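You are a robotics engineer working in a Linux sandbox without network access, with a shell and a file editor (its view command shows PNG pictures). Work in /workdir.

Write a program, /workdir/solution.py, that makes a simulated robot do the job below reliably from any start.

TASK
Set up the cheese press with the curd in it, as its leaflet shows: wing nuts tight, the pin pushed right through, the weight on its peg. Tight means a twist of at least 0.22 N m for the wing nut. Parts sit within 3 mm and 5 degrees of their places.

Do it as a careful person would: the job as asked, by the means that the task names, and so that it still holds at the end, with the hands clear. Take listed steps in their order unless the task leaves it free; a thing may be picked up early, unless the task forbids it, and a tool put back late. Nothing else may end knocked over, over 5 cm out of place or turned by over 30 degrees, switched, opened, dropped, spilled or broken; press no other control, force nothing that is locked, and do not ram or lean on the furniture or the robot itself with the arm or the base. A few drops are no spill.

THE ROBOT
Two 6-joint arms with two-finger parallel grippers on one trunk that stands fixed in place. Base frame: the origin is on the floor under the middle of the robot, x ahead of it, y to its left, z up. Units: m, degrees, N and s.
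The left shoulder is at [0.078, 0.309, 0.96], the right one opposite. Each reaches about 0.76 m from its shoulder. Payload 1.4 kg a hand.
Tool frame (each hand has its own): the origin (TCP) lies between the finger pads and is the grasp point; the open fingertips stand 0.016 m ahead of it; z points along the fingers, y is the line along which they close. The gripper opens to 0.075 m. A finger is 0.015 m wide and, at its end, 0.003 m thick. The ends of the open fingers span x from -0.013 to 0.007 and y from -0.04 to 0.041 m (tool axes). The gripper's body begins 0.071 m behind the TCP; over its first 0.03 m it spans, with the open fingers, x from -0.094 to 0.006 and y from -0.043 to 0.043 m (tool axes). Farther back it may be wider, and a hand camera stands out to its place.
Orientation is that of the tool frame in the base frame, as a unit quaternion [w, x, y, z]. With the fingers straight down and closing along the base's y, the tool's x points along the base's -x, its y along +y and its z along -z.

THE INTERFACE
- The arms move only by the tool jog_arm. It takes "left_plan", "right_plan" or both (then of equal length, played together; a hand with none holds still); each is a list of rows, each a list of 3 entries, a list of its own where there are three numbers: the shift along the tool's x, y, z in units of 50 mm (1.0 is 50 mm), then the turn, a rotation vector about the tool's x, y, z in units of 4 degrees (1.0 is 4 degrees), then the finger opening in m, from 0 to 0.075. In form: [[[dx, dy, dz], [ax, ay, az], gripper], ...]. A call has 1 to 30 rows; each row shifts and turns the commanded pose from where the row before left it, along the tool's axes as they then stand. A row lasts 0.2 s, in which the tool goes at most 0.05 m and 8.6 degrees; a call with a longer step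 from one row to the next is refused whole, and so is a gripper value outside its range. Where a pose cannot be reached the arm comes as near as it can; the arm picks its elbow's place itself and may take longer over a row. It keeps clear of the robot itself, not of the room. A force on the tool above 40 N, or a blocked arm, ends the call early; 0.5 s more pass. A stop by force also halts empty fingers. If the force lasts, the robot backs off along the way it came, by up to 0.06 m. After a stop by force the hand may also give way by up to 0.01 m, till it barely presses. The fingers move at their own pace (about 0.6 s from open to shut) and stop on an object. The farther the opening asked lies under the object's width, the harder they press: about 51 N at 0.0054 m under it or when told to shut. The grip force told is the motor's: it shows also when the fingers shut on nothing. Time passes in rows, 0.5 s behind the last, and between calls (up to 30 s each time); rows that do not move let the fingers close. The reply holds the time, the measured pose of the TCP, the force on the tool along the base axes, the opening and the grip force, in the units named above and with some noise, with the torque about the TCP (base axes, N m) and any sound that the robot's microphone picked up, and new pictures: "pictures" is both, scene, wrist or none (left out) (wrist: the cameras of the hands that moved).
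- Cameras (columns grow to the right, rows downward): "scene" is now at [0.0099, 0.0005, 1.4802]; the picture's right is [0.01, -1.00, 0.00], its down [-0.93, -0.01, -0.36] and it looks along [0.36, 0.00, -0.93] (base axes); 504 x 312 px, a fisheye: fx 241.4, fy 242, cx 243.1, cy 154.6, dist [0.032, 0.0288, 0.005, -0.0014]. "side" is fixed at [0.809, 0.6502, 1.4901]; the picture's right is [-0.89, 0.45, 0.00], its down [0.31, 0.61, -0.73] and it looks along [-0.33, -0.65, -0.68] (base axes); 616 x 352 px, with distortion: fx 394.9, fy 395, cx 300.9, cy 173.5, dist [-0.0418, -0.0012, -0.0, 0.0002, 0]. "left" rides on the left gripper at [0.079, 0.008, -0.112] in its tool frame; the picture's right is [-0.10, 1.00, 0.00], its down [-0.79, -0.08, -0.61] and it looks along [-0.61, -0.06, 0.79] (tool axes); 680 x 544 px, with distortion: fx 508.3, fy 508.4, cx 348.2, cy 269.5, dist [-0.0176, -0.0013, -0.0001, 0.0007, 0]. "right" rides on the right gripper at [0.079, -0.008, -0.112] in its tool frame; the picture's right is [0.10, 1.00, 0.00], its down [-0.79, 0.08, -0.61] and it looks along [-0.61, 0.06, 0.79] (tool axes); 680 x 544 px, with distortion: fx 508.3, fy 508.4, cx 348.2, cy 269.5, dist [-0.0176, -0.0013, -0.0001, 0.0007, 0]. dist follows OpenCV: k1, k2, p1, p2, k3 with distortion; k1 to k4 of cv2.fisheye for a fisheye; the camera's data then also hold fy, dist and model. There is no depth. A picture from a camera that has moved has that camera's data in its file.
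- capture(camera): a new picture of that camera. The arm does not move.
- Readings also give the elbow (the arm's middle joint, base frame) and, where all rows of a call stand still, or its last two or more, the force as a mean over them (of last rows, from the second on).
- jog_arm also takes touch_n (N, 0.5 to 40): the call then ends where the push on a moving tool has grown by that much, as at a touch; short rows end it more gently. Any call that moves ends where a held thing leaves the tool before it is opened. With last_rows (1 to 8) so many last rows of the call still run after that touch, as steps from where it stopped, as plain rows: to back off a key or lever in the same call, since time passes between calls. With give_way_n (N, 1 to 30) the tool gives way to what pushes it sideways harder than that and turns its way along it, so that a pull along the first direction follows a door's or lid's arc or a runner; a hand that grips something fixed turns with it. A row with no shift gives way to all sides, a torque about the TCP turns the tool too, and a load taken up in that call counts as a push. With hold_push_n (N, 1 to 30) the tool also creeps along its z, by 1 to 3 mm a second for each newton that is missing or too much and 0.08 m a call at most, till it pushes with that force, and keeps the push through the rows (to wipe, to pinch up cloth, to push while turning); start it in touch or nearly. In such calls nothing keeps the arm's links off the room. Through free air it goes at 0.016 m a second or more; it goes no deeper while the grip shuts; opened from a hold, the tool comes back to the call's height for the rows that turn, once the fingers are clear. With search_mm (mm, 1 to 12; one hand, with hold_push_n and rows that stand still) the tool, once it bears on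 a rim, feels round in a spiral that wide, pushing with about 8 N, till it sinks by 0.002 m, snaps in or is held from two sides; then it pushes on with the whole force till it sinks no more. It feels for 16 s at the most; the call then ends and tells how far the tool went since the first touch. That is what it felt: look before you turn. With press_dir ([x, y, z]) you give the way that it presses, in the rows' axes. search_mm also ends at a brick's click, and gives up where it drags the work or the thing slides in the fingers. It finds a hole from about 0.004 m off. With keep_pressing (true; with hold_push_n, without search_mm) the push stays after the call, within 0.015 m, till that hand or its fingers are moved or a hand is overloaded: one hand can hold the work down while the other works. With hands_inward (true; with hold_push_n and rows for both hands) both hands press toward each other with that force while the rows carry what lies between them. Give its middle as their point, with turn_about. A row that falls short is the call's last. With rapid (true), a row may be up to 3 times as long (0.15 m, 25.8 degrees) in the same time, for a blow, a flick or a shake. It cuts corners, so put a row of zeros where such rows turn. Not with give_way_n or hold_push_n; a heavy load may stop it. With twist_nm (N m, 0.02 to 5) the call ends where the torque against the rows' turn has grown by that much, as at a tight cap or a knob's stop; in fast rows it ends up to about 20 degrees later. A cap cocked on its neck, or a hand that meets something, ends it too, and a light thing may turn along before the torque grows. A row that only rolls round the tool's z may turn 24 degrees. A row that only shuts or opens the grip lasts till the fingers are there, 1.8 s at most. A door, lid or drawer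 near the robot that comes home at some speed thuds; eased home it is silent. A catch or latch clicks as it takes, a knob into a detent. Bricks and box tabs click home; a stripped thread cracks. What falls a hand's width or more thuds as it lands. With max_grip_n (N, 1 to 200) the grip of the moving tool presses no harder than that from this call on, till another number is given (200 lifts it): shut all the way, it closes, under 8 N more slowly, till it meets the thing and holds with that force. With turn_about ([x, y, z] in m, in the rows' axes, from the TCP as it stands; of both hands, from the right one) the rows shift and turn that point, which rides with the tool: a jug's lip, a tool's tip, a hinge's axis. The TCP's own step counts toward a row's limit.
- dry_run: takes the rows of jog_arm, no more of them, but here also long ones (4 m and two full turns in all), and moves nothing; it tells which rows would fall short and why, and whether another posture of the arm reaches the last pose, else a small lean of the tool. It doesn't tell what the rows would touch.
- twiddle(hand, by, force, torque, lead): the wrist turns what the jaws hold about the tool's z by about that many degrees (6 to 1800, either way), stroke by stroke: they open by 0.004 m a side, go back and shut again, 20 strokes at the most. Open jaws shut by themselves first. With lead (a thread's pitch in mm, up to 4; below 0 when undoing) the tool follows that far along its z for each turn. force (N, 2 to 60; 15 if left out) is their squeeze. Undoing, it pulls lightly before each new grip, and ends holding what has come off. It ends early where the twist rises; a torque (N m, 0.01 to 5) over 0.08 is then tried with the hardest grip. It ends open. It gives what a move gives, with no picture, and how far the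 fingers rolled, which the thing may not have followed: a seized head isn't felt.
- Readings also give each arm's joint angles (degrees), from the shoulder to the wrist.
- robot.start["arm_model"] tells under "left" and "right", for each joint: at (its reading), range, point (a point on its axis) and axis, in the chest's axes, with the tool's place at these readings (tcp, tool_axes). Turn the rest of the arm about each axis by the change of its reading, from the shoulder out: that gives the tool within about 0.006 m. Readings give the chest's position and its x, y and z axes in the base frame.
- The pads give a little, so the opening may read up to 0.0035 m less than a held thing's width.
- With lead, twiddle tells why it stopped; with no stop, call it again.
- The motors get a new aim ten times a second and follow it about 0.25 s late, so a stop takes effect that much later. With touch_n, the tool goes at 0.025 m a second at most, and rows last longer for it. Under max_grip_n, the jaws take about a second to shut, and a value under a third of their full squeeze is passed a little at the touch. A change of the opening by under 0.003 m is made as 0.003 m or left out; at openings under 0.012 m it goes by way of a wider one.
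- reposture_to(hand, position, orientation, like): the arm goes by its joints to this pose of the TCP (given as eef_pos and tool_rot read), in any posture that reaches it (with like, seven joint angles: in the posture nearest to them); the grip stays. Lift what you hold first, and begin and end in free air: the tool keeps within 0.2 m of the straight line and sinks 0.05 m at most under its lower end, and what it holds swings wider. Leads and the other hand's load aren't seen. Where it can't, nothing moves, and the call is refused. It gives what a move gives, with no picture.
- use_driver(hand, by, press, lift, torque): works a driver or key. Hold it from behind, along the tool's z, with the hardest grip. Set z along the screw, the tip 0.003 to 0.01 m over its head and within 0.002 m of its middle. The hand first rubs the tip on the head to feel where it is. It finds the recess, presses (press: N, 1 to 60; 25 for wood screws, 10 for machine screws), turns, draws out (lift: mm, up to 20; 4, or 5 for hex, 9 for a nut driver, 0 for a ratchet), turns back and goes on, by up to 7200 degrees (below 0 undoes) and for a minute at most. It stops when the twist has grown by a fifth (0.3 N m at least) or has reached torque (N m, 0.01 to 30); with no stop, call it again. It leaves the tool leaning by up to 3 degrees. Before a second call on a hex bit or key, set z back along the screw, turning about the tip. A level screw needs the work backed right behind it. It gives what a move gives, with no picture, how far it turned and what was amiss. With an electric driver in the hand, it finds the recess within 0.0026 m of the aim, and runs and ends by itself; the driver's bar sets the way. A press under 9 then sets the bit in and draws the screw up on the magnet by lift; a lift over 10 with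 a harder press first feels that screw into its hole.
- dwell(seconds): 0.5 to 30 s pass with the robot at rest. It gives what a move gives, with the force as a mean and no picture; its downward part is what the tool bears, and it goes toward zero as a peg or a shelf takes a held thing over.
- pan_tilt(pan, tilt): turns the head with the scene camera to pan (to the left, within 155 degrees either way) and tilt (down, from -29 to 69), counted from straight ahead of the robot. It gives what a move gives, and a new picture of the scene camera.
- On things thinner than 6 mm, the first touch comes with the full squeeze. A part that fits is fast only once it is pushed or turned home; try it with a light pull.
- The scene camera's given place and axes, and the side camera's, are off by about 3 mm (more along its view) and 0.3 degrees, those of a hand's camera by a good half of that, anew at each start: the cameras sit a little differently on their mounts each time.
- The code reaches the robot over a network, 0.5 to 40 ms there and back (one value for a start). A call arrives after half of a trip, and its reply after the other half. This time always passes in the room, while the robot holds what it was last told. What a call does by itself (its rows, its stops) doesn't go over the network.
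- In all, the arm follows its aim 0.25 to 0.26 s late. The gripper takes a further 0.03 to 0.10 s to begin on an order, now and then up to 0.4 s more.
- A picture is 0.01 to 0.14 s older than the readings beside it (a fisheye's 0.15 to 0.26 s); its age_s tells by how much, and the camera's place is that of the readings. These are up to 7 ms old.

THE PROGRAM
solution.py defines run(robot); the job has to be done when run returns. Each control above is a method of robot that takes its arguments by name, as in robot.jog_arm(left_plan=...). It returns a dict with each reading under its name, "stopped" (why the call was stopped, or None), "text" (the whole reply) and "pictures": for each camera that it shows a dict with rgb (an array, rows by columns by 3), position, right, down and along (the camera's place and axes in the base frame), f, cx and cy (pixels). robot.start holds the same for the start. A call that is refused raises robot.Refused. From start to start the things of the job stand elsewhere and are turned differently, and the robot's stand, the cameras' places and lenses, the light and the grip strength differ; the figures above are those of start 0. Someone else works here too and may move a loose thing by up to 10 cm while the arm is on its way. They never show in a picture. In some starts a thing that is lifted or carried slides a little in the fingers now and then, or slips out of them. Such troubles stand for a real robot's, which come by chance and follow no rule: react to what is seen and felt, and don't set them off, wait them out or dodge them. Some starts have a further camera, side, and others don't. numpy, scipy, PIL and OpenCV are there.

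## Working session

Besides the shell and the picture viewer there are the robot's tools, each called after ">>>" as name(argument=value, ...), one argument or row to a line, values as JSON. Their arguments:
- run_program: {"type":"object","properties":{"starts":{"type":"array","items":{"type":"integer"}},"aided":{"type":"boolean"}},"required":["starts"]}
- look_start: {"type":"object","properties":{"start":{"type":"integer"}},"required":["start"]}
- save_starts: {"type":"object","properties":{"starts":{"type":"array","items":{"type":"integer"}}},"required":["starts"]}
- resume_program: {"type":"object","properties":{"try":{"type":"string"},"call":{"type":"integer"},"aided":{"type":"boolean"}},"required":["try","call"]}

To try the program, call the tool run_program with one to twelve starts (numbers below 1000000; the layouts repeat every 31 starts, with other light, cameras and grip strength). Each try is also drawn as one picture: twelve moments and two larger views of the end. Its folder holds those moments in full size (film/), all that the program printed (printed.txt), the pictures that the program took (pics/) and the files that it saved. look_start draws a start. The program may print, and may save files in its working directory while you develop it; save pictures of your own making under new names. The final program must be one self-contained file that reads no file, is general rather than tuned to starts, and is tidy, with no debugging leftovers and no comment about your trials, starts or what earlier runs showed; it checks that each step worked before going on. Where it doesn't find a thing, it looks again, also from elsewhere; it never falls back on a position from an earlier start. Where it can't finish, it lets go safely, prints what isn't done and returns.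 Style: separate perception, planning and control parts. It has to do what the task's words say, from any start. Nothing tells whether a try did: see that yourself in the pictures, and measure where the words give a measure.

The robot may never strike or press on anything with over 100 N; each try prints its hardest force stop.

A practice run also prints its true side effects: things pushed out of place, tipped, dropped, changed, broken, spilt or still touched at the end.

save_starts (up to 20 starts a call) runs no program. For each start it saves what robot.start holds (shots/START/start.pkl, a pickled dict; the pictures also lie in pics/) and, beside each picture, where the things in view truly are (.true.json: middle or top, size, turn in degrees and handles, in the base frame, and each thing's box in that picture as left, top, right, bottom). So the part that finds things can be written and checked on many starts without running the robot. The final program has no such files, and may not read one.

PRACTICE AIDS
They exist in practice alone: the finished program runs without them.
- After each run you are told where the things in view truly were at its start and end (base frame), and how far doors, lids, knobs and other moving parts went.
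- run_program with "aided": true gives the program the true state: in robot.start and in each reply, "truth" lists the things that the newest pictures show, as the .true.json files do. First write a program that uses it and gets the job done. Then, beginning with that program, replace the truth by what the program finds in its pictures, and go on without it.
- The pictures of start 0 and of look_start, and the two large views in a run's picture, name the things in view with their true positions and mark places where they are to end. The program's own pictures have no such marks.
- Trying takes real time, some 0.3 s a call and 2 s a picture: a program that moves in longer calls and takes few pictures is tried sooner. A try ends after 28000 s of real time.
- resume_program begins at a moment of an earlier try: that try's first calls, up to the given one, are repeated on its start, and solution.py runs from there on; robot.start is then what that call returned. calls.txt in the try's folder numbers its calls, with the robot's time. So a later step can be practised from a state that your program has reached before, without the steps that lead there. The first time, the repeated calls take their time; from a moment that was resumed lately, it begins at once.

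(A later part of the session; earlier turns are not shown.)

```bash
cd /workdir && export OMP_NUM_THREADS=1; cat > tmp/vv.py <<'EOF'
import sys; sys.path.insert(0,'/workdir/dev')
from hv import *
ims=[]
for n,raw in ((45,0),(46,0),(46,1),(51,0),(53,0),(53,1)):
    sc,views,free,seen,_=get('015',n); t=free[-1]; v=views[0]
    ims.append(viz.overlay(v,seen or sc.things,sc.things,t.middle(v.postures),0.055,440,label=str(n),dots=not raw))
viz.sheet(ims,3)
EOF
python tmp/vv.py; grep -h -A12 '"cheese curd"' shots/2/pics/000_scene.true.json | tr -d ' \n' | cut -c1-300; grep "v4[0-7]" runs/015_start2/printed.txt
```

```text
{"time_s":0.0,"things":[{"name":"cheesepressbase","centre":[0.475,0.031,0.817],"size":[0.3,0.13,0.155],"yaw":2.0,"tilt":0,"foot_top_z":[0.74,0.895],"box":[170,96,223,177]},{"name":"wheydish","centre":[0.524,0.464,0.758],"size":[0.1,0.1,0.018],"yaw":95.0,"tilt":10,"foot_top_z":[0.739,0.776],"box":[76
336   v40 curd fit 0.70/0.74 moved [ 0. -0. -0.]
341   v41 curd fit 0.70 moved [-0.5 -0.  -0. ]
346   v42 curd fit 0.70 moved [-0.4  0.1 -0. ]
351   v43 curd fit 0.71 moved [0.6 0.2 0. ]
356   v44 curd fit 0.70 moved [ 0.1 -0.   0. ]
361   v45 curd fit 0.71 moved [-0.1  0.1 -0. ]
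366   v46 curd fit 0.37 moved [ 5.2 -0.4 -5.6]
369   v47 curd fit 0.22 lift 72.4/48 aside 4.6 tilt 1.2 inhand [-1.   1.2  5.4][ 2.7 -8.5  0.5]
```

View /workdir/tmp/a.png

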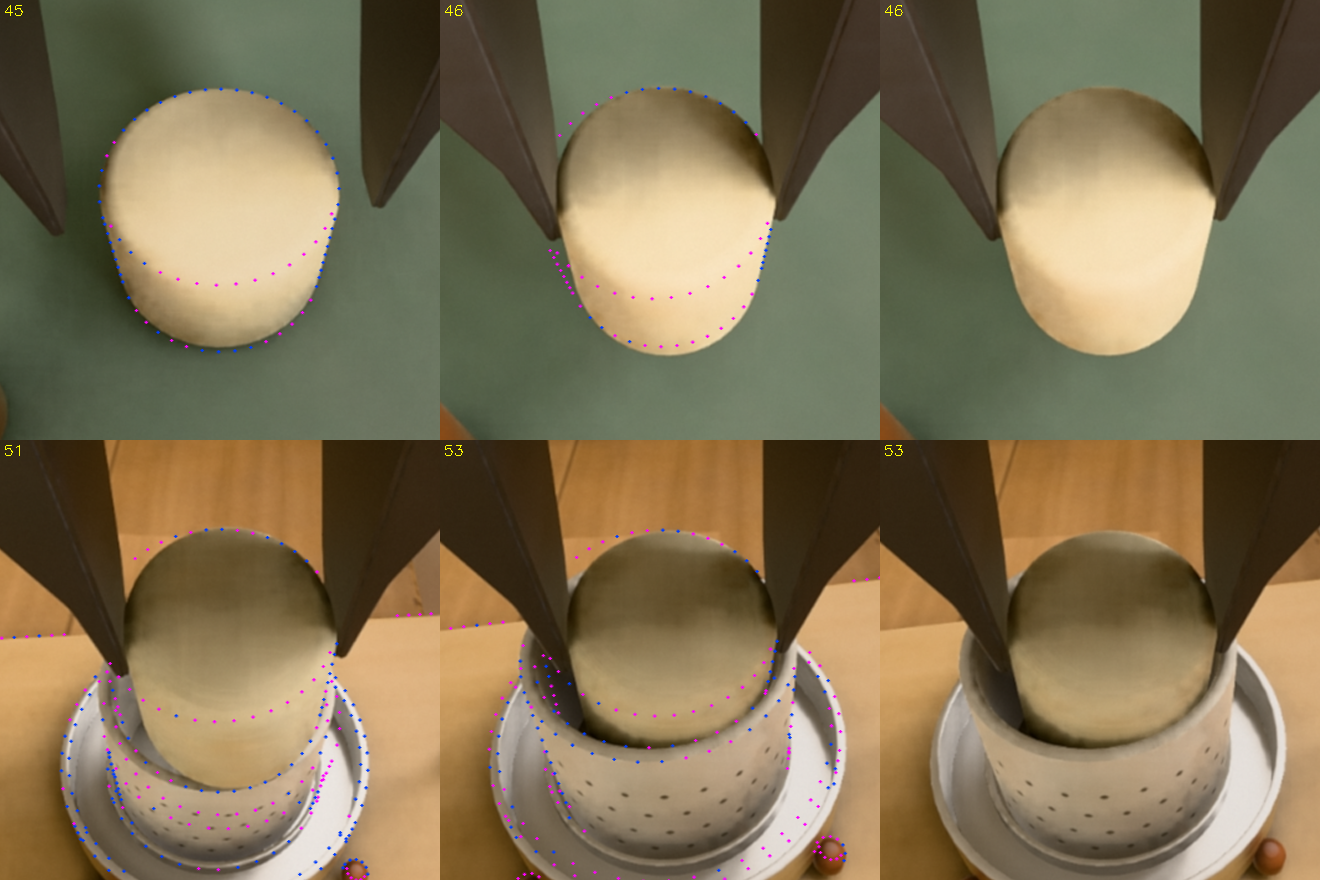

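```bash
cd /workdir && python - <<'EOF'
import sys; sys.path.insert(0,'/workdir/dev')
from ed import *
cut('70', 'class Arm:', '    def rest_command', '''class Friction:
    """By how much each joint's command has to pass its aim: a droop, and a lead the way it is heading."""

    def __init__(self):
        self.value = np.array([[0, -0.2, -0.2, 0, 0, 0], [0.42, 1.3, 1.15, 1.0, 0.85, 0.9]]).T * DEG
        self.doubt = np.tile(np.diag([0.3, 0.2]) ** 2, (6, 1, 1))

    def wander(self, share):
        self.doubt += min(share, 1) * np.diag([0.2, 0.07]) ** 2

    def learn(self, heading, lag, noise):
        """Takes in what the joints that moved still lag behind; noise is in degrees."""
        self.wander(0.2)
        rows = np.c_[np.abs(heading), heading]
        spread = (self.doubt @ rows[..., None])[..., 0]
        gain = spread / (np.sum(spread * rows, axis=1) + noise ** 2)[:, None]
        self.value += gain * np.clip(lag, -1.5 * DEG, 1.5 * DEG)[:, None]
        self.doubt -= gain[:, :, None] * spread[:, None]

    def droop(self):
        return self.value[:, 0]

    def lead(self):
        return self.value[:, 1].clip(0.15 * DEG, 2.2 * DEG)


class Arm:
    """Turns wanted joint angles into rows.

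    Friction keeps each joint behind its command, so a glide leads the command by that much. A run-up
    brings every joint in from behind, which ends at the same place each time. A sway rocks the
    joints to and fro, which lets a part find its own way along a fit.
    """

    STIFFNESS = np.array([80, 80, 80, 10, 10, 10.0])
    ROCK = np.array([1, 1, -1, 1, 1, 1])

    def __init__(self, start, hand):
        self.hand, self.limb, self.friction = hand, Limb(start, hand), Friction()
        self.chain, self.reckoned = self.limb.chain, self.limb.reckoned
        self.heading, self.play = np.zeros(6), np.zeros(6)
        self.opening, self.burden, self.posture = WIDE_OPEN, 0, None
        self.note(start)
        self.rest_command()

    def note(self, reading):
        read = self.reckoned.solve(read_tool(reading, self.hand))
        told = np.array(reading[self.hand + "_joint angles"])[Chain.JOINTS] * DEG
        read = read if np.abs(read - told).max() < DEG else told
        last, self.gap = self.posture, reading[self.hand + "_finger_gap"]
        self.posture = Posture(self.limb, read, self.play, self.gap)
        if last:
            self.posture.error.value = last.error.value * np.exp(-effort(last.read, read) / 1.5)
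            self.friction.wander(effort(last.read, read))

''')
cut('70', '    def centre_for', '    def rows_to', '''    def command_for(self, joints, heading):
        """The command that brings the joints to these true angles, each heading this way or standing."""
        self.heading, self.play = heading, np.where(heading, heading, self.play)
        self.aim = joints - self.limb.bend(joints, self.play) - self.posture.error.value
        return (self.aim + self.friction.droop() + self.friction.lead() * heading
                + self.exerting(joints, Z * self.burden, self.chain.tool(joints)[:3, 3]))

''')
cut('70', '    def glide_rows', '    def still', '''    def glide_rows(self, path, extras=None):
        """Rows through true joint angles; extras are added to the lead."""
        rows, reached = [], self.joints()
        for joints, extra in zip(path, np.zeros(len(path)) if extras is None else extras):
            moving = np.abs(joints - reached) > 0.08 * DEG
            rows += self.rows_to(self.command_for(joints, np.sign(joints - reached) * moving) + extra)
            reached = np.where(moving, joints, reached)
        return rows + self.still(1)

    def run_up_rows(self, tool, way):
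        """Rows that end on a pose with the joints heading as they will when the hand goes on that way."""
        joints, before = self.reaching(np.array([tool, shift(-0.008 * way) @ tool]))
        stroke, screws = joints - before, self.chain.screws(joints)
        moves = screws[:3].T + np.cross(screws[3:].T, tool[:3, 3])
        heading = np.where(np.abs(stroke) > 0.05 * DEG, np.sign(stroke), self.limb.side)
        if abs(stroke[4]) <= 0.05 * DEG:
            heading[4] = -heading[0] * np.sign(moves[0] @ moves[4])
        rows = self.rows_to(self.command_for(joints - heading * np.maximum(np.abs(stroke), 0.65 * DEG), -heading))
        return rows + self.still(2) + self.rows_to(self.command_for(joints, heading), 2) + self.still(2)

    def sway_rows(self, path, sizes, extra=0):
        """Rows that rock about each posture of the path in turn, by so many times the lead."""
        rows, self.play = [], np.zeros(6)
        for beat, (joints, size) in enumerate(zip(path, sizes)):
            rock = (-1) ** beat * size * self.ROCK * self.friction.lead()
            rows += self.rows_to(self.command_for(joints, np.zeros(6)) + extra + rock) + self.still(1)
        return rows + self.rows_to(self.command_for(path[-1], np.zeros(6)) + extra)

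    def learn(self, noise):
        """To be called after a move through free air."""
        self.friction.learn(self.heading, self.aim - self.posture.read, noise)

''')
cut('70', '    def travel', '    def look(self', '''    def travel(self, arm, stops):
        """A long move through free air, which slows down at its end."""
        last = stops[-2] if len(stops) > 1 else arm.joints()
        ease = min(0.5, 0.04 / (effort(last, stops[-1]) + 1e-9))
        self.send(arm, arm.glide_rows([*stops[:-1], stops[-1] + (last - stops[-1]) * ease, stops[-1]]))
        arm.learn(0.5)

    def glide(self, arm, tool, step=0.008):
        """A straight move of the hand."""
        self.send(arm, arm.glide_rows(arm.line(arm.tool(), tool, step)) + arm.still(1))

    def advance(self, arm, vector, step=0.005):
        self.glide(arm, shift(vector) @ arm.tool(), step)

    def run_up(self, arm, tool, way):
        """Comes to rest on a pose near by, in free air, ready to go on that way."""
        self.send(arm, arm.run_up_rows(tool, way))
        arm.learn(0.1)

    def sway(self, arm, first, last, step=0.003, size=1.2):
        """A straight move that gives way to a light touch."""
        path = arm.line(first, last, step)
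        self.send(arm, arm.sway_rows([*path, *path[[-1] * 3]], [size] * len(path) + [1, 0.8, 0.5]))

    def grip(self, arm, opening, force=None):
        arm.opening = opening
        self.send(arm, arm.still(3), **({"max_grip_n": force} if force else {}))

    def relax(self, arm):
        """Stops pressing on what the hand touches."""
        self.send(arm, arm.rows_to(arm.command_for(arm.joints(), np.zeros(6))))

''')
cut('80', '    def reach_for', '    def drag(', '''    def reach_for(self, arm, thing, take):
        """Brings the open fingers round a thing; False if it is no longer where it was."""
        def tool(back):
            return thing.pose() @ take.take @ shift(-Z * back)

        def seen(reaches):
            view = self.rig.look(arm.hand)
            self.scene.follow([view], [thing], reaches=reaches)
            return self.scene.fit(thing, [view]) > 0.3

        self.park(self.arms[other_than(arm.hand)])
        arm.opening = take.pinch.opening
        self.move(arm, arm.reaching(tool(BACK)), [thing])
        if not seen((12, 6, 3)):
            return False
        thing.recentre()
        for allowed in 0.0015, 0.002, 0.0025, 0.003:
            self.rig.run_up(arm, tool(0.028), tool(0)[:3, 2])
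            if not seen((8, 4, 3)):
                return False
            miss = carry(inverse(tool(0)), arm.tool()[:3, 3])
            if norm(miss[:2]) < allowed:
                self.rig.advance(arm, -miss[2] * tool(0)[:3, 2], 0.007)
                arm.learn(0.3)
                if not seen((6, 3)) or norm(carry(inverse(tool(0)), arm.tool()[:3, 3])) < allowed + MM:
                    return True
                self.rig.glide(arm, tool(0.035))
        raise Trouble(f"the fingers do not get round the {thing.kind}")

    def pick(self, thing, take):
        """Takes a thing and lifts it; False if it is no longer where it was."""
        arm = self.arms[take.hand]
        if not self.reach_for(arm, thing, take):
            return False
        self.rig.grip(arm, 0, SQUEEZE.get(thing.kind, 25))
        self.rig.look(arm.hand)
        hold(thing, arm.posture, take)
        arm.burden = BURDEN.get(thing.kind, 0)
        self.rig.advance(arm, Z * BACK, 0.008)
        view = self.rig.look(arm.hand)
        self.scene.follow([view], [thing], [thing], (12, 6, 3))
        if self.scene.fit(thing, [view]) < 0.3:
            raise Trouble(f"the {thing.kind} is not in the hand as it should be")
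        return True

    def let_go(self, arm):
        """Opens the fingers a little and draws them back."""
        arm.burden = 0
        self.rig.relax(arm)
        self.rig.grip(arm, min(WIDE_OPEN, arm.gap + 0.016))
        self.rig.advance(arm, -0.035 * arm.tool()[:3, 2], 0.007)

    def put_down(self, arm, stage):
        thing = self.scene.held(arm.hand)
        costs = stage.table(self.space(arm), inverse(thing.local())[None], arm.gap)[0]
        pose = stage.poses[np.argmin(costs)]
        self.move(arm, arm.reaching(shift(Z * 0.035) @ pose @ inverse(thing.local())), [thing])
        self.rig.run_up(arm, shift(Z * 0.02) @ pose @ inverse(thing.local()), -Z)
        self.scene.follow([self.rig.look(arm.hand)], [thing])
        self.rig.advance(arm, Z * ((pose - thing.pose(self.rig.postures()))[2, 3] - 0.004))
        thing.assume(pose, FREE)
        self.let_go(arm)

    # ---- Fitting parts ----

    def present(self, arm, seat):
        """Brings the held part in front of its seat, and the other hand's camera to see it there."""
        scene, thing, watcher = self.scene, self.scene.held(arm.hand), self.arms[other_than(arm.hand)]
        docking = Docking(self.space(arm, close=scene.press()), thing, scene.all(seat.host)[0], seat, arm.gap)
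        self.move(arm, arm.reaching(docking.tool(seat.depth + 0.025)), scene.press())
        self.measure(docking, [arm.hand], 14)
        self.rig.run_up(arm, docking.tool(seat.depth + 0.01), -docking.way())
        later = arm.chain.solve(np.array([docking.tool(docking.drop), docking.tool(docking.drop) @ shift(-Z * 0.035)]))
        screens = [(t.shape, t.pose(self.rig.postures())) for t in scene.press() + [thing]]
        eye = arm.limb.camera.pose(self.rig.postures())[:3, 3]
        watcher.opening = WIDE_OPEN
        if self.watch(watcher, docking.sights(scene.press()), [eye], (0.2, 0.4), np.nan_to_num(later), screens):
            docking.eyes = HANDS
        self.measure(docking, docking.eyes, 14)
        return docking

    def measure(self, docking, hands=None, reach=8):
        """Looks how the held part stands to its seat."""
        scene, thing = self.scene, docking.thing
        views, things = [self.rig.look(hand) for hand in hands or docking.eyes], scene.press() + [thing]
        scene.follow(views, [*scene.all("base"), thing], things, (reach, reach // 2))
        scene.follow(views, things, things, (3, 3))
        return docking.errors(self.rig.postures())

    def line_up(self, arm, docking):
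        """Brings the part to rest just in front of its fit; tells its lift."""
        for allowed in np.linspace(0.5, 1.2, 7) * MM:
            self.rig.run_up(arm, docking.tool(docking.seat.depth + 0.005), -docking.way())
            lift, aside, _ = self.measure(docking)
            if aside < allowed:
                break
        return lift

    def insert(self, arm, docking):
        """Lines the part up and brings it in, as far as it is to go before it is let go."""
        depth, end = docking.seat.depth, docking.drop
        for allowed in np.linspace(1.2, 2.6, 8) * MM:
            lift = self.line_up(arm, docking)
            self.rig.advance(arm, docking.way() * (max(end - 0.002, depth - 0.009) - lift), 0.004)
            last, (lift, aside, _) = depth - MM, self.measure(docking)
            while end + MM < lift < last - MM:
                last, goal = lift, docking.tool(max(end - 0.003, lift - 0.06))
                if lift - end > 0.04:
                    self.rig.sway(arm, docking.tool(lift), goal, 0.005)
                else:
                    self.rig.advance(arm, docking.way() * (end - 0.003 - lift))
                lift, aside, _ = self.measure(docking)
            if lift < end + 0.0015 and aside < allowed:
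                return
            self.rig.advance(arm, docking.way() * (depth + 0.008 - lift))
        raise Trouble(f"the {docking.thing.kind} does not go into its place")

    def leave(self, arm, docking):
        """Lets go of a part in its seat."""
        docking.settle(self.rig.postures())
        self.let_go(arm)

''')
sub('80', '''        if not self.reach_for(arm, thing, take):
            return False
        self.rig.grip(arm, 0, SQUEEZE.get(thing.kind, 25))
        self.rig.look(arm.hand)
        hold(thing, arm.posture, take)
''', '''        if not self.reach_for(arm, thing, take):
            return False
        tool = arm.tool()
        self.rig.grip(arm, 0, SQUEEZE.get(thing.kind, 25))
        take.attach(thing, tool, arm.gap)
''')
sub('80', "self.rig.send(arm, arm.glide_rows(path, extras) + arm.still(2))", "self.rig.send(arm, arm.glide_rows(path, extras) + arm.still(1))")
sub('80', "    HOVER = 0.008\n", "")
cut('52', 'def in_hand(', 'def rod_tops', '')
sub('52', '''        self.cost, self.hand, self.pinch, self.take, self.hold = cost, hand, pinch, take, hold
''', '''        self.cost, self.hand, self.pinch, self.take, self.hold = cost, hand, pinch, take, hold

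    def attach(self, thing, tool, gap):
        """The fingers have shut on the part: they centre it, turn it to their pads, and squash the curd."""
        pose = inverse(tool) @ thing.pose()
        pose = turn(align(spin(pose @ self.hold, Y), Y), carry(pose, self.take[:3, 3])) @ pose
        pose = shift(-Y * carry(pose, self.hold[:3, 3])[1]) @ pose
        if thing.kind == "curd":
            pose = pose @ turn(align(Y, self.hold[:3, 1] * np.sign(self.hold[1, 1] + 1e-9) * [1, 1, 0]))
        thing.assume(pose, spread_of([2.5, 1, 2.5], [1.5, 5, 2]), self.hand, inverse(pose)[:3, 3])
        thing.shape = squashed_curd(gap + 0.002) if thing.kind == "curd" else thing.shape
''')
sub('20', '''    def assume(self, guess, spread, parent=None, pivot=None):
''', '''    def assume(self, guess, spread, parent=None, pivot=None):
        self.shape = self.shape if parent in HANDS else SHAPES[self.kind]
''')
sub('10', '''def symmetries(kind):''', '''def squashed_curd(width):
    solid, = SHAPES["curd"].solids
    corners = solid.corners * [1, np.clip(width / (2 * solid.radius), 0.8, 1), 1]
    rim = Tube(2 * solid.radius / MM, 0, 1).spokes(solid.radius, 0.006) * np.abs(corners).max(axis=0)
    return Shape([Hull(np.vstack([rim, rim + Z * solid.high]) / MM, solid.stuff, solid.soft / MM)])


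def symmetries(kind):''')
cut('10', 'def squashed_curd', 'def symmetries', '''def squashed_curd(width):
    """The curd's shape between fingers that close along its y."""
    solid, = SHAPES["curd"].solids
    rim = solid.spokes(solid.radius, 0.006) * [solid.radius, np.clip(width / 2, 0.02, solid.radius), 0]
    return Shape([Hull(np.vstack([rim, rim + Z * solid.high]) / MM, solid.stuff, solid.soft / MM)])


''')
sub('52', '''        self.home, self.drop = seat.pose @ seat.turns[turned], seat.drops[drop]
''', '''        self.home, self.drop, self.eyes = seat.pose @ seat.turns[turned], seat.drops[drop], [thing.parent]

    def way(self):
        """The direction out of the seat."""
        return spin(self.host.pose(), self.seat.way)
''')
sub('52', '''    def sights(self, others):''', '''    def settle(self, postures):
        """The part is let go: it stays where it is held, but straight and down on its seat."""
        offset = carry(inverse(self.host.pose()) @ self.thing.pose(postures), self.seat.foci).mean(axis=0)
        offset -= carry(self.home, self.seat.foci).mean(axis=0)
        offset -= self.seat.way * (offset @ self.seat.way)
        self.thing.assume(shift(offset) @ self.home, spread_of(0.7, 0.7), self.host)

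    def sights(self, others):''')
sub('90', "self.hands.insert(arm, docking, docking.drop)", "self.hands.insert(arm, docking)")
sub('52', '"curd": 4,', '"curd": 3.5,')
# harness
sub('dev/harness.py', "if isinstance(o, Shape): return ('s', next(k for k, v in SHAPES.items() if v is o))", "if isinstance(o, Shape) and o in SHAPES.values(): return ('s', next(k for k, v in SHAPES.items() if v is o))")
sub('dev/harness.py', "    job.seats = fresh;", """    for a in job.rig.arms.values():
        if not hasattr(a, 'friction'): a.friction, a.play = Friction(), np.zeros(6)
    for t in job.scene.things: t.shape = t.shape if t.parent in HANDS else SHAPES[t.kind]
    job.seats = fresh;""")
sub('dev/harness.py', "rig.calls = getattr(rig, 'calls', 0) + 1\n", """rig.calls = getattr(rig, 'calls', 0) + 1
            notes = [l for l in r.get('text', '').split('\\n') if l.split(':')[0] not in r and l.strip()]
            if notes and name != 'capture': say('  NOTE', name, ' | '.join(notes)[:400])
""")
sub('dev/harness.py', "if free and _S.get('log', True):", "if free and _S.get('log', True) and not (seen and len(free) > 1 and reaches != (3, 3)):")
EOF
cat > tmp/w1.py <<'EOF'
import sys; sys.path.insert(0,'/workdir/dev')
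from hv import *
for n in (25,47,70):
    sc,views,free,seen,_=get('015',n); thing=free[-1]; post=views[0].postures
    seat=[s for s in seats() if s.kind==thing.kind][0]; hand=thing.parent
    d=Docking(Space(sc,hand,post,close=sc.press()),thing,sc.all(seat.host)[0],seat,post[hand].gap)
    sp=Space(sc,other_than(hand),post); pts=d.sights(sc.press()); mid=pts.mean(0); rng=np.random.default_rng(0)
    J=aimed_postures(sp.limb,np.tile(mid,(2500,1)),rng.uniform(.2,.4,2500),rng); ar=sp.arm_room(J); r=sp.room(J[ar>0.0],hand_probes(WIDE_OPEN))
    print(thing.kind,post[hand].joints()/DEG,mid/MM,len(J),(ar>0).sum(),(ar>0.03).sum(),(r>0.03).sum())
EOF
./build.sh; python tmp/w1.py
```

```text
mould [43.06 32.26 94.34 53.83 88.8  -9.42] [340.71  72.79 773.08] 1049 451 258 120
curd [ 47.86  27.66  90.41  64.72  94.98 -34.84] [337.89  76.64 820.37] 902 257 100 53
pillar [54.    1.78 97.79 66.11 89.5   1.75] [251.78  59.76 887.47] 557 328 180 47
```

```bash
cd /workdir && python - <<'EOF'
import sys; sys.path.insert(0,'/workdir/dev')
from ed import *
sub('52', "pose @ turn(align(Y, self.hold[:3, 1] * np.sign(self.hold[1, 1] + 1e-9) * [1, 1, 0]))", "pose @ turn(align(Y, self.hold[:3, 1]))")
cut('50', "    middle, count = points.mean(axis=0), 2500", "    quality, ways = sight(space.limb, lens, joints, points)\n    places", """    middle, count = points.mean(axis=0), 4000
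    joints = aimed_postures(space.limb, np.tile(middle, (count, 1)), rng.uniform(*distances, count), rng)
    joints = joints[space.arm_room(joints) > 0.03][:500]
    if not len(joints):
        return joints
""")
sub('50', "[:150]\n    best = best[space.room(joints[best], hand_probes(WIDE_OPEN)) > 0.03][:40]", "[:300]\n    best = best[space.room(joints[best], hand_probes(WIDE_OPEN)) > 0.03][:50]")
sub('80', "distances)[:6]:", "distances)[:10]:")
EOF
sed -i 's/^UNTIL = 7/UNTIL = 7/' dev/x_run.py; ./build.sh dev/harness.py dev/x_run.py
```

```text
(no output)
```

>>> resume_program(
  try="015_start2",
  call=63,
)

```text
start 2: the program crashed; ended at 151 s after 0 calls; force stops 0; side effects: none; picture: runs/021_start2/film.png
truly, at the start (base frame, m): cheese press base middle [0.475, 0.031, 0.817], turned 2.0 degrees; whey dish middle [0.524, 0.464, 0.758], turned 95.0 degrees; cheese mould middle [0.442, 0.224, 0.776], turned -3.0 degrees; cheese curd middle [0.389, 0.327, 0.77], turned -45.0 degrees; round follower middle [0.28, 0.191, 0.763], turned -31.0 degrees; press pillar middle [0.369, 0.4, 0.796], turned -106.0 degrees; press pillar middle [0.279, 0.333, 0.796], turned -66.0 degrees; press bridge middle [0.536, -0.339, 0.78], turned 92.0 degrees; press plunger middle [0.597, 0.189, 0.769], turned 9.0 degrees; press lever middle [0.605, -0.324, 0.769], turned 79.0 degrees; pivot pin middle [0.316, -0.29, 0.754], turned -75.0 degrees; iron weight middle [0.326, -0.423, 0.764], turned 152.0 degrees; wing nut middle [0.457, -0.232, 0.759], turned 20.0 degrees; wing nut middle [0.445, -0.376, 0.759], turned -7.0 degrees; curd board middle [0.431, 0.321, 0.753], turned -87.0 degrees; lever board middle [0.472, -0.322, 0.745], turned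 -88.0 degrees
truly, at the end (base frame, m): cheese press base middle [0.372, 0.073, 0.817], turned 7.0 degrees; whey dish middle [0.524, 0.464, 0.758], turned 95.0 degrees; cheese mould middle [0.442, 0.224, 0.776], turned -3.0 degrees; cheese curd middle [0.389, 0.327, 0.77], turned -45.0 degrees; round follower middle [0.28, 0.191, 0.763], turned -31.0 degrees; press pillar middle [0.369, 0.4, 0.796], turned -106.0 degrees; press pillar middle [0.279, 0.333, 0.796], turned -66.0 degrees; press bridge middle [0.536, -0.339, 0.78], turned 92.0 degrees; press plunger middle [0.597, 0.189, 0.769], turned 9.0 degrees; press lever middle [0.605, -0.324, 0.769], turned 79.0 degrees; pivot pin middle [0.316, -0.29, 0.754], turned -75.0 degrees; iron weight middle [0.326, -0.423, 0.764], turned 152.0 degrees; wing nut middle [0.457, -0.232, 0.759], turned 20.0 degrees; wing nut middle [0.445, -0.376, 0.759], turned -7.0 degrees; curd board middle [0.431, 0.321, 0.753], turned -87.0 degrees; lever board middle [0.472, -0.322, 0.745], turned -88.0 degrees
resume /workdir/runs/015_start2/ck_151.3_base.pkl 151.3 off 0.4 mm
Traceback (most recent call last):
  File "solution.py", line 2347, in run
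    job, label, extra = begin(robot)
                        ~~~~~^^^^^^^
  File "solution.py", line 2318, in begin
    job.rig.calls = min((abs(float(c[1]) - t), int(c[0])) for c in map(str.split, open(os.path.dirname(path) + '/calls.txt')) if c[3] == 'dwell')[1]
                    ~~~^^^^^^^^^^^^^^^^^^^^^^^^^^^^^^^^^^^^^^^^^^^^^^^^^^^^^^^^^^^^^^^^^^^^^^^^^^^^^^^^^^^^^^^^^^^^^^^^^^^^^^^^^^^^^^^^^^^^^^^^^^
  File "solution.py", line 2318, in <genexpr>
    job.rig.calls = min((abs(float(c[1]) - t), int(c[0])) for c in map(str.split, open(os.path.dirname(path) + '/calls.txt')) if c[3] == 'dwell')[1]
                             ~~~~~~~~~~~~^~~
TypeError: unsupported operand type(s) for -: 'float' and 'Thing'
```

```bash
cd /workdir && python - <<'EOF'
import sys; sys.path.insert(0,'/workdir/dev')
from ed import *
sub('dev/harness.py', "for t in job.scene.things: t.shape = t.shape if t.parent in HANDS else SHAPES[t.kind]", "for x in job.scene.things: x.shape = x.shape if x.parent in HANDS else SHAPES[x.kind]")
sub('dev/fake.py', "h+'_finger_gap':g})", "h+'_finger_gap':max(g,s.width if g==0 else 0),h+'_mean force':[0,0,0]})")
sub('dev/fake.py', "    class Refused(Exception): pass\n", "    class Refused(Exception): pass\n    width=0.01\n")
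sub('dev/fake.py', "    dwell=pan_tilt", "    dwell=twiddle=pan_tilt")
EOF
cat > dev/dry.py <<'EOF'
"""dry run without perception: dry.py [-v] START|ckpath ...  (runs /workdir/solution.py's run on the kinematic fake)"""
import sys, os, runpy, pickle, traceback; sys.path[:0] = ['/workdir/dev', '/workdir/tmp']
import numpy as np, fake
def dry(arg, verbose):
    G = {'__name__': 'sol'}; exec(compile(open('/workdir/solution.py').read(), 'solution.py', 'exec'), G); S = G['_S']
    s = int(arg.split('_start')[1].split('/')[0]) if '/' in arg else int(arg)
    robot = fake.Fake(s % 31); DEG = G['DEG']
    class V:
        def __init__(v, cam, post): v.camera, v.postures = cam, post
        def pose(v): return v.camera.pose(v.postures)
    G['Rig'].look = lambda r, h: V(r.arms[h].limb.camera, r.postures())
    G['Scene'].follow = lambda *a, **k: None; G['Scene'].fit = lambda *a: 1; G['Scene'].locate = lambda *a: True; S['last'] = ''
    G['checkpoint'] = lambda label, **k: G['say']('== CK', label) if verbose else None
    if not verbose:
        G['say'] = lambda *a: print(*[str(x)[:110] for x in a]) if any(w in str(a) for w in ('TROUBLE', 'NO VIEW', 'stage', 'not done', 'again')) else None
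    reach = G['Hands'].reach_for
    def reach_for(h, arm, t, take): robot.width = take.pinch.width - 0.001; return reach(h, arm, t, take)
    G['Hands'].reach_for = reach_for
    def begin(_):
        S['robot'] = robot
        if '/' in arg:
            job, label, extra = G['undump'](arg); fresh = G['seats']()
            for a, b in zip(fresh, job.seats): a.thing = b.thing
            job.seats = fresh
            for h, a in job.rig.arms.items():
                if not hasattr(a, 'friction'): a.friction, a.play = G['Friction'](), np.zeros(6)
                robot.T[h], robot.q[h] = a.command_pose.copy(), a.posture.read.copy()
            robot.r.update(job.rig.reading)
        else:
            import sv
            _, sc, _ = sv.found(s); job, label, extra = G['Job'](robot), 'survey', {}
            job.scene.table.__dict__.update(near=sc.table.near, left=sc.table.left, right=sc.table.right, leaflets=sc.table.leaflets)
            S['job'] = job; job.scene.unseen_height = 0.16; job.hands.park(); job.scene.unseen_height = 0
            job.scene.things = [G['Thing'](t.kind, t.pose(), G['FREE']) for t in sc.things]
        S['job'] = job
        return job, label, extra
    G['begin'] = begin; t0 = os.times()[0]
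    try: G['run'](robot)
    except Exception: print(traceback.format_exc()[-900:])
    print(f'--- {s}: t {robot.r["t"]:.0f} cpu {os.times()[0]-t0:.0f} done {sum(bool(x.thing) for x in S["job"].seats)}', flush=True)
if __name__ == '__main__':
    os.chdir('/workdir/tmp')
    for a in sys.argv[1:]:
        if a != '-v': dry(a, '-v' in sys.argv)
EOF
sed -i 's/sc.table=Table(sc.sheets(views\[:1\],True)\[0\],sc.rng);/sc.table.learn(sc.sheets(views[:1],True)[0],sc.rng);/' tmp/sv.py
./build.sh dev/harness.py dev/x_run.py; export OMP_NUM_THREADS=1 OPENBLAS_NUM_THREADS=1; python dev/dry.py -v /workdir/runs/015_start2/ck_151.3_base.pkl | cut -c1-120 | head -30
```

```text
156 inspect dish True at [524.5 468.1 757.4] yaw 0.6 tilt 10.3
156 plan dish left pinch 0 cost 2.7 tilt 10
165   reach True miss [-0.   0.6  0. ]
166   grip left gap 2.0 force 0.1
175    lift 34.3/7 aside 0.7 tilt 0.2 inhand [0. 0. 0.][0. 0. 0.]
180    lift 18.7/7 aside 0.7 tilt 0.2 inhand [0. 0. 0.][0. 0. 0.]
182    lift 12.3/7 aside 0.5 tilt 0.1 inhand [0. 0. 0.][0. 0. 0.]
184    lift -1.8/7 aside 1.0 tilt 0.3 inhand [0. 0. 0.][0. 0. 0.]
191 == CK 0dish
200 inspect mould True at [443.9 227.6 776. ] yaw -0.0 tilt 0.0
200 plan mould left pinch 0 cost 0.8 tilt 0
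207   reach True miss [ 1.7 -0.2  0. ]
208   grip left gap 66.0 force 0.1
213    lift 30.2/4 aside 0.5 tilt 0.1 inhand [0. 0. 0.][0. 0. 0.]
218    lift 14.9/4 aside 0.5 tilt 0.1 inhand [0. 0. 0.][0. 0. 0.]
220    lift 9.1/4 aside 0.6 tilt 0.1 inhand [0. 0. 0.][0. 0. 0.]
222    lift 9.1/4 aside 0.6 tilt 0.1 inhand [0. 0. 0.][0. 0. 0.]
224    lift 9.1/4 aside 0.6 tilt 0.1 inhand [0. 0. 0.][0. 0. 0.]
225    lift -2.0/4 aside 1.3 tilt 0.3 inhand [0. 0. 0.][0. 0. 0.]
229    lift 9.0/4 aside 0.6 tilt 0.1 inhand [0. 0. 0.][0. 0. 0.]
231    lift 9.0/4 aside 0.6 tilt 0.1 inhand [0. 0. 0.][0. 0. 0.]
232    lift 9.0/4 aside 0.6 tilt 0.1 inhand [0. 0. 0.][0. 0. 0.]
234    lift -2.0/4 aside 1.3 tilt 0.3 inhand [0. 0. 0.][0. 0. 0.]
241 == CK 1mould
247 inspect curd True at [389.8 330.2 769.6] yaw -0.6 tilt 0.5
247 plan curd left pinch 0 cost 3.8 tilt 1
254   reach True miss [ 1.3 -0.5 -0. ]
255   grip left gap 53.0 force 0.1
259    lift 76.0/49 aside 0.5 tilt 0.1 inhand [0. 0. 0.][0. 0. 0.]
264    lift 60.5/49 aside 0.6 tilt 0.1 inhand [0. 0. 0.][0. 0. 0.]
```

```bash
cd /workdir && python - <<'EOF'
import sys; sys.path.insert(0,'/workdir/dev')
from ed import *
sub('70', "self.aim = joints - self.limb.bend(joints, self.play) - self.posture.error.value", "self.aim = joints - self.limb.bend(joints - self.joints() + self.posture.read, self.play) - self.posture.error.value")
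EOF
./build.sh dev/harness.py dev/x_run.py; export OMP_NUM_THREADS=1 OPENBLAS_NUM_THREADS=1; python dev/dry.py -v /workdir/runs/015_start2/ck_151.3_base.pkl | cut -c1-120 | sed -n '15,22p;$p'
```

```text
218    lift 14.9/4 aside 0.2 tilt 0.0 inhand [0. 0. 0.][0. 0. 0.]
220    lift 9.1/4 aside 0.1 tilt 0.0 inhand [0. 0. 0.][0. 0. 0.]
221    lift -2.0/4 aside 0.1 tilt 0.0 inhand [0. 0. 0.][0. 0. 0.]
228 == CK 1mould
233 inspect curd True at [389.8 330.2 769.6] yaw -0.6 tilt 0.5
233 plan curd left pinch 0 cost 3.8 tilt 1
240   reach True miss [ 0.2 -0.2  0. ]
241   grip left gap 53.0 force 0.1
--- 2: t 440 cpu 9 done 7
```

>>> resume_program(
  try="015_start2",
  call=63,
)

```text
start 2: the program ran to its end; ended at 181 s after 20 calls; force stops 0; side effects: none; picture: runs/022_start2/film.png
truly, at the start (base frame, m): cheese press base middle [0.475, 0.031, 0.817], turned 2.0 degrees; whey dish middle [0.524, 0.464, 0.758], turned 95.0 degrees; cheese mould middle [0.442, 0.224, 0.776], turned -3.0 degrees; cheese curd middle [0.389, 0.327, 0.77], turned -45.0 degrees; round follower middle [0.28, 0.191, 0.763], turned -31.0 degrees; press pillar middle [0.369, 0.4, 0.796], turned -106.0 degrees; press pillar middle [0.279, 0.333, 0.796], turned -66.0 degrees; press bridge middle [0.536, -0.339, 0.78], turned 92.0 degrees; press plunger middle [0.597, 0.189, 0.769], turned 9.0 degrees; press lever middle [0.605, -0.324, 0.769], turned 79.0 degrees; pivot pin middle [0.316, -0.29, 0.754], turned -75.0 degrees; iron weight middle [0.326, -0.423, 0.764], turned 152.0 degrees; wing nut middle [0.457, -0.232, 0.759], turned 20.0 degrees; wing nut middle [0.445, -0.376, 0.759], turned -7.0 degrees; curd board middle [0.431, 0.321, 0.753], turned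 -87.0 degrees; lever board middle [0.472, -0.322, 0.745], turned -88.0 degrees
truly, at the end (base frame, m): cheese press base middle [0.372, 0.073, 0.817], turned 7.0 degrees; whey dish middle [0.524, 0.464, 0.758], turned 95.0 degrees; cheese mould middle [0.442, 0.224, 0.776], turned -3.0 degrees; cheese curd middle [0.389, 0.327, 0.77], turned -45.0 degrees; round follower middle [0.28, 0.191, 0.763], turned -31.0 degrees; press pillar middle [0.369, 0.4, 0.796], turned -106.0 degrees; press pillar middle [0.279, 0.333, 0.796], turned -66.0 degrees; press bridge middle [0.536, -0.339, 0.78], turned 92.0 degrees; press plunger middle [0.597, 0.189, 0.769], turned 9.0 degrees; press lever middle [0.605, -0.324, 0.769], turned 79.0 degrees; pivot pin middle [0.316, -0.29, 0.754], turned -75.0 degrees; iron weight middle [0.326, -0.423, 0.764], turned 152.0 degrees; wing nut middle [0.457, -0.232, 0.759], turned 20.0 degrees; wing nut middle [0.445, -0.376, 0.759], turned -7.0 degrees; curd board middle [0.431, 0.321, 0.753], turned -87.0 degrees; lever board middle [0.472, -0.322, 0.745], turned -88.0 degrees
resume /workdir/runs/015_start2/ck_151.3_base.pkl 151.3 off 0.4 mm
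157   v1 dish fit 0.77/0.72 moved [-0.  -0.  -0.1]
157 inspect dish True at [524.2 468.  757.9] yaw 0.5 tilt 10.1
157 plan dish left pinch 0 cost 2.7 tilt 10
164   v2 dish fit 0.77 moved [-0.4  0.3  0.1]
166   v3 dish fit 0.72 moved [ 0.3  0.1 -0.3]
168   v4 dish fit 0.73 moved [-0.4 -0.2  0.5]
171   v5 dish fit 0.74 moved [ 0.1  0.2 -0.2]
173   v6 dish fit 0.70 moved [ 0.   0.1 -0.3]
177   v7 dish fit 0.74 moved [ 0.  -0.2  0.4]
179   v8 dish fit 0.68 moved [ 0.   0.2 -0.3]
181 TROUBLE the fingers do not get round the dish t: 181.0
left_eef_pos: [0.4716, 0.4653, 0.8082]
left_tool_rot: [0.039, 0.777, -0.626, 0.061]
left_wrist_force: [-0.1, -0.6, -3.2]
left_mean force: [0.
```

```bash
cd /workdir && cat > tmp/w2.py <<'EOF'
import sys; sys.path.insert(0,'/workdir/dev')
from hv import *
for n in range(2,9):
    sc,views,free,seen,_=get('022',n); t=free[-1]; p=views[0].postures['left']; T=inverse(t.pose())@p.pose()
    print(n,'r %.1f'%(norm(T[:2,3])/MM),'z %.1f'%(T[2,3]/MM),'ang %.1f'%(np.arctan2(T[1,3],T[0,3])/DEG),p.read/DEG,p.error.value/DEG*10,T[:3,2]*100)
EOF
python tmp/w2.py; S=500 HAND=1 python dev/hv.py 022 4:w 6:w 8:w
```

```text
2 r 48.3 z 71.2 ang -165.6 [-30.4   48.55  73.96  58.18  81.77  71.93] [-0.38 -0.32 -0.38 -1.79  0.34 -0.33] [  1.3    0.18 -99.99]
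3 r 49.7 z 48.6 ang -166.5 [-29.92  50.73  75.35  55.32  82.2   72.53] [-0.68 -0.22 -0.21 -0.86  0.24  0.5 ] [  -0.32    0.04 -100.  ]
4 r 52.4 z 46.3 ang -164.2 [-29.77  50.45  76.32  55.14  81.98  72.79] [-0.73 -0.26 -0.28 -1.22  0.64  0.09] [  -0.77   -0.55 -100.  ]
5 r 49.1 z 51.9 ang -164.8 [-29.81  50.1   75.59  55.41  82.18  72.89] [-0.59 -0.27 -0.29 -1.19  0.56 -0.14] [  -0.01    0.51 -100.  ]
6 r 46.1 z 28.0 ang -165.6 [-29.31  51.89  78.14  50.12  82.14  73.63] [-0.86 -0.36 -0.34 -1.11  1.   -0.53] [  1.     1.16 -99.99]
7 r 47.6 z 49.2 ang -164.7 [-29.84  50.78  75.06  55.36  81.77  72.93] [-0.62 -0.2  -0.21 -0.94  0.36  0.32] [   0.44   -0.14 -100.  ]
8 r 44.8 z 28.2 ang -164.2 [-29.26  52.46  77.12  50.92  81.76  73.4 ] [-0.85 -0.43 -0.42 -1.42  0.86 -0.5 ] [   0.94    0.32 -100.  ]
```

View /workdir/tmp/a.png

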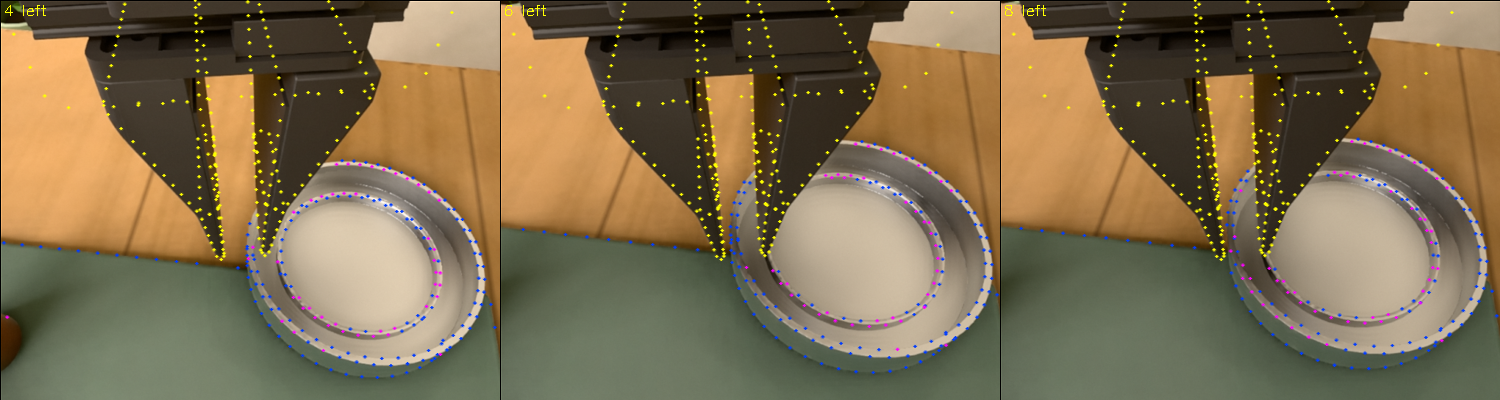

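```bash
cd /workdir && cat > dev/x_ctl3.py <<'EOF'
def backoff(arm, tool, way, h, least, rng):
    q = arm.reaching(tool); S = arm.chain.screws(q); J = np.vstack([S[:3] + np.cross(S[3:].T, tool[:3, 3]).T, S[3:]])
    r = rng.uniform(-1, 1, (3000, 3)) * 4 * DEG
    d = np.linalg.solve(J, np.c_[np.tile(way * h, (len(r), 1)), r].T).T
    cost = np.sum(np.maximum(1 - np.abs(d) / least, 0) ** 2, 1) + 0.02 * np.sum((d / least) ** 2, 1) / 6
    return d[np.argmin(cost)]
def run(robot):
    job, label, extra = begin(robot); H = job.hands; rig = job.rig; robot = rig.robot; sc = job.scene
    rng = np.random.default_rng(1); log = []
    spots = [('left', (0.47, 0.46, 0.90), 60, 10), ('left', (0.33, 0.15, 0.93), -20, 0), ('left', (0.58, 0.25, 0.92), 0, 35), ('left', (0.30, 0.35, 0.90), -60, 10),
             ('right', (0.40, -0.12, 0.93), 80, 5), ('right', (0.55, -0.35, 0.90), -30, 25), ('right', (0.33, -0.40, 0.88), 20, 0), ('right', (0.32, 0.02, 0.97), 0, 15)]
    H.park()
    for n, (hand, spot, yaw, pitch) in enumerate(spots):
        arm = H.arms[hand]; H.park(H.arms[other_than(hand)]); arm.opening = WIDE_OPEN
        T0 = pose_of(tool_axes(yaw * DEG, pitch * DEG), spot)
        try: q0 = arm.reaching(T0); H.move(arm, q0)
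        except Trouble as e: print(n, e); continue
        r0 = q0 - arm.limb.offsets.value; L = np.array([0.42, 1.35, 1.15, 1.0, 0.85, 0.9]) * DEG
        for name, m1, m2, m4, h, rows in (('a', .45, .8, .8, .008, 2), ('b', .55, 1.2, 1, .012, 2), ('c', .55, 1.2, 1, .012, 1), ('d', .55, 1.2, 1, .012, 4), ('e', .7, 1.8, 1.4, .02, 3), ('f', .7, 1.8, 1.4, .02, 1)):
            d = backoff(arm, T0, -Z, h, np.array([m1, m2, m2, m4, m4, m4]) * DEG, np.random.default_rng(0)); W = np.sign(d)
            for i in range(6):
                c = r0 + rng.uniform(-0.3, 0.3, 6) * DEG
                rig.send(arm, arm.rows_to(c - d - W * L) + arm.still(1) + arm.rows_to(c - d + W * L) + arm.rows_to(c + W * L, rows) + arm.still(1))
                log.append((n, name, d, arm.posture.read - c, (arm.reckoned.tool(arm.posture.read) - arm.reckoned.tool(c))[:3, 3], rig.reading['t']))
        pickle.dump(log, open('ctl.pkl', 'wb'))
EOF
./build.sh dev/harness.py dev/x_ctl3.py; python dev/dry.py -v /workdir/runs/015_start2/ck_151.3_base.pkl; cat > tmp/ctl4.py <<'EOF'
import sys,pickle,glob,numpy as np
np.set_printoptions(precision=2,suppress=True,linewidth=200); DEG=np.pi/180
log=pickle.load(open(glob.glob(f'/workdir/runs/{sys.argv[1]}*/ctl.pkl')[0],'rb'))
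for name in dict.fromkeys(l[1] for l in log):
    G=[[l for l in log if l[:2]==(n,name)] for n in dict.fromkeys(l[0] for l in log)]
    e=np.array([[l[3] for l in g] for g in G])/DEG; t=np.array([[l[4] for l in g] for g in G])*1000; W=np.array([np.sign(g[0][2]) for g in G])
    print(name,'joint sd',np.sqrt(e.var(1,ddof=1).mean(0)),'lat sd',np.sqrt(t.var(1,ddof=1)[:,:2].sum(1)).round(1),'z sd',t.std(1,ddof=1)[:,2].round(1),'lag',-(e.mean(1)*W).mean(0),'±',(e.mean(1)*W).std(0))
EOF
```

```text
--- 2: t 681 cpu 3 done 0
```

>>> resume_program(
  try="015_start2",
  call=63,
)

```text
start 2: the program ran to its end; ended at 698 s after 297 calls; force stops 0; side effects: none; picture: runs/023_start2/film.png
truly, at the start (base frame, m): cheese press base middle [0.475, 0.031, 0.817], turned 2.0 degrees; whey dish middle [0.524, 0.464, 0.758], turned 95.0 degrees; cheese mould middle [0.442, 0.224, 0.776], turned -3.0 degrees; cheese curd middle [0.389, 0.327, 0.77], turned -45.0 degrees; round follower middle [0.28, 0.191, 0.763], turned -31.0 degrees; press pillar middle [0.369, 0.4, 0.796], turned -106.0 degrees; press pillar middle [0.279, 0.333, 0.796], turned -66.0 degrees; press bridge middle [0.536, -0.339, 0.78], turned 92.0 degrees; press plunger middle [0.597, 0.189, 0.769], turned 9.0 degrees; press lever middle [0.605, -0.324, 0.769], turned 79.0 degrees; pivot pin middle [0.316, -0.29, 0.754], turned -75.0 degrees; iron weight middle [0.326, -0.423, 0.764], turned 152.0 degrees; wing nut middle [0.457, -0.232, 0.759], turned 20.0 degrees; wing nut middle [0.445, -0.376, 0.759], turned -7.0 degrees; curd board middle [0.431, 0.321, 0.753], turned -87.0 degrees; lever board middle [0.472, -0.322, 0.745], turned -88.0 degrees
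truly, at the end (base frame, m): cheese press base middle [0.372, 0.073, 0.817], turned 7.0 degrees; whey dish middle [0.524, 0.464, 0.758], turned 95.0 degrees; cheese mould middle [0.442, 0.224, 0.776], turned -3.0 degrees; cheese curd middle [0.389, 0.327, 0.77], turned -45.0 degrees; round follower middle [0.28, 0.191, 0.763], turned -31.0 degrees; press pillar middle [0.369, 0.4, 0.796], turned -106.0 degrees; press pillar middle [0.279, 0.333, 0.796], turned -66.0 degrees; press bridge middle [0.536, -0.339, 0.78], turned 92.0 degrees; press plunger middle [0.597, 0.189, 0.769], turned 9.0 degrees; press lever middle [0.605, -0.324, 0.769], turned 79.0 degrees; pivot pin middle [0.316, -0.29, 0.754], turned -75.0 degrees; iron weight middle [0.326, -0.423, 0.764], turned 152.0 degrees; wing nut middle [0.457, -0.232, 0.759], turned 20.0 degrees; wing nut middle [0.445, -0.376, 0.759], turned -7.0 degrees; curd board middle [0.431, 0.321, 0.753], turned -87.0 degrees; lever board middle [0.472, -0.322, 0.745], turned -88.0 degrees
resume /workdir/runs/015_start2/ck_151.3_base.pkl 151.3 off 0.4 mm
```

```bash
cd /workdir && python tmp/ctl4.py 023
```

```text
a joint sd [0.09 0.17 0.21 0.2  0.1  0.13] lat sd [1.3 0.7 0.7 0.6 0.6 0.5 0.5 0.5] z sd [0.7 0.5 0.9 0.3 0.9 0.2 0.4 0.7] lag [-0.05 -0.23 -0.14 -0.22 -0.21  0.02] ± [0.12 0.3  0.3  0.22 0.17 0.12]
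b joint sd [0.07 0.16 0.21 0.18 0.09 0.13] lat sd [0.7 0.6 1.  0.6 0.7 0.7 0.6 0.6] z sd [0.9 0.5 1.3 0.5 1.1 0.9 0.2 0.3] lag [ 0.01 -0.31 -0.09 -0.19 -0.02 -0.02] ± [0.14 0.26 0.3  0.16 0.16 0.18]
c joint sd [0.08 0.16 0.2  0.18 0.1  0.11] lat sd [0.6 0.6 0.8 0.6 0.5 0.6 0.7 0.7] z sd [0.8 0.3 0.9 0.3 0.7 0.4 0.2 0.6] lag [ 0.01 -0.34 -0.13 -0.15 -0.02 -0.05] ± [0.12 0.31 0.37 0.14 0.13 0.18]
d joint sd [0.08 0.15 0.23 0.2  0.14 0.12] lat sd [0.8 0.6 0.8 0.5 0.4 0.7 0.7 0.6] z sd [0.4 0.6 0.8 0.3 0.4 1.  0.4 0.6] lag [ 0.   -0.26 -0.08 -0.18 -0.09 -0.06] ± [0.11 0.31 0.29 0.21 0.16 0.14]
e joint sd [0.06 0.15 0.22 0.16 0.1  0.1 ] lat sd [0.8 0.6 0.6 0.7 0.4 0.4 0.4 0.9] z sd [0.3 0.3 0.7 0.6 0.4 0.7 0.7 0.5] lag [ 0.03 -0.25 -0.28 -0.32 -0.01 -0.02] ± [0.11 0.32 0.48 0.33 0.14 0.17]
f joint sd [0.1  0.19 0.28 0.23 0.13 0.13] lat sd [0.5 0.5 1.1 0.7 0.7 0.8 0.8 0.5] z sd [0.6 0.5 1.6 0.2 0.4 1.  0.2 0.8] lag [ 0.02 -0.49 -0.46 -0.31  0.02 -0.02] ± [0.12 0.33 0.5  0.3  0.14 0.16]
```

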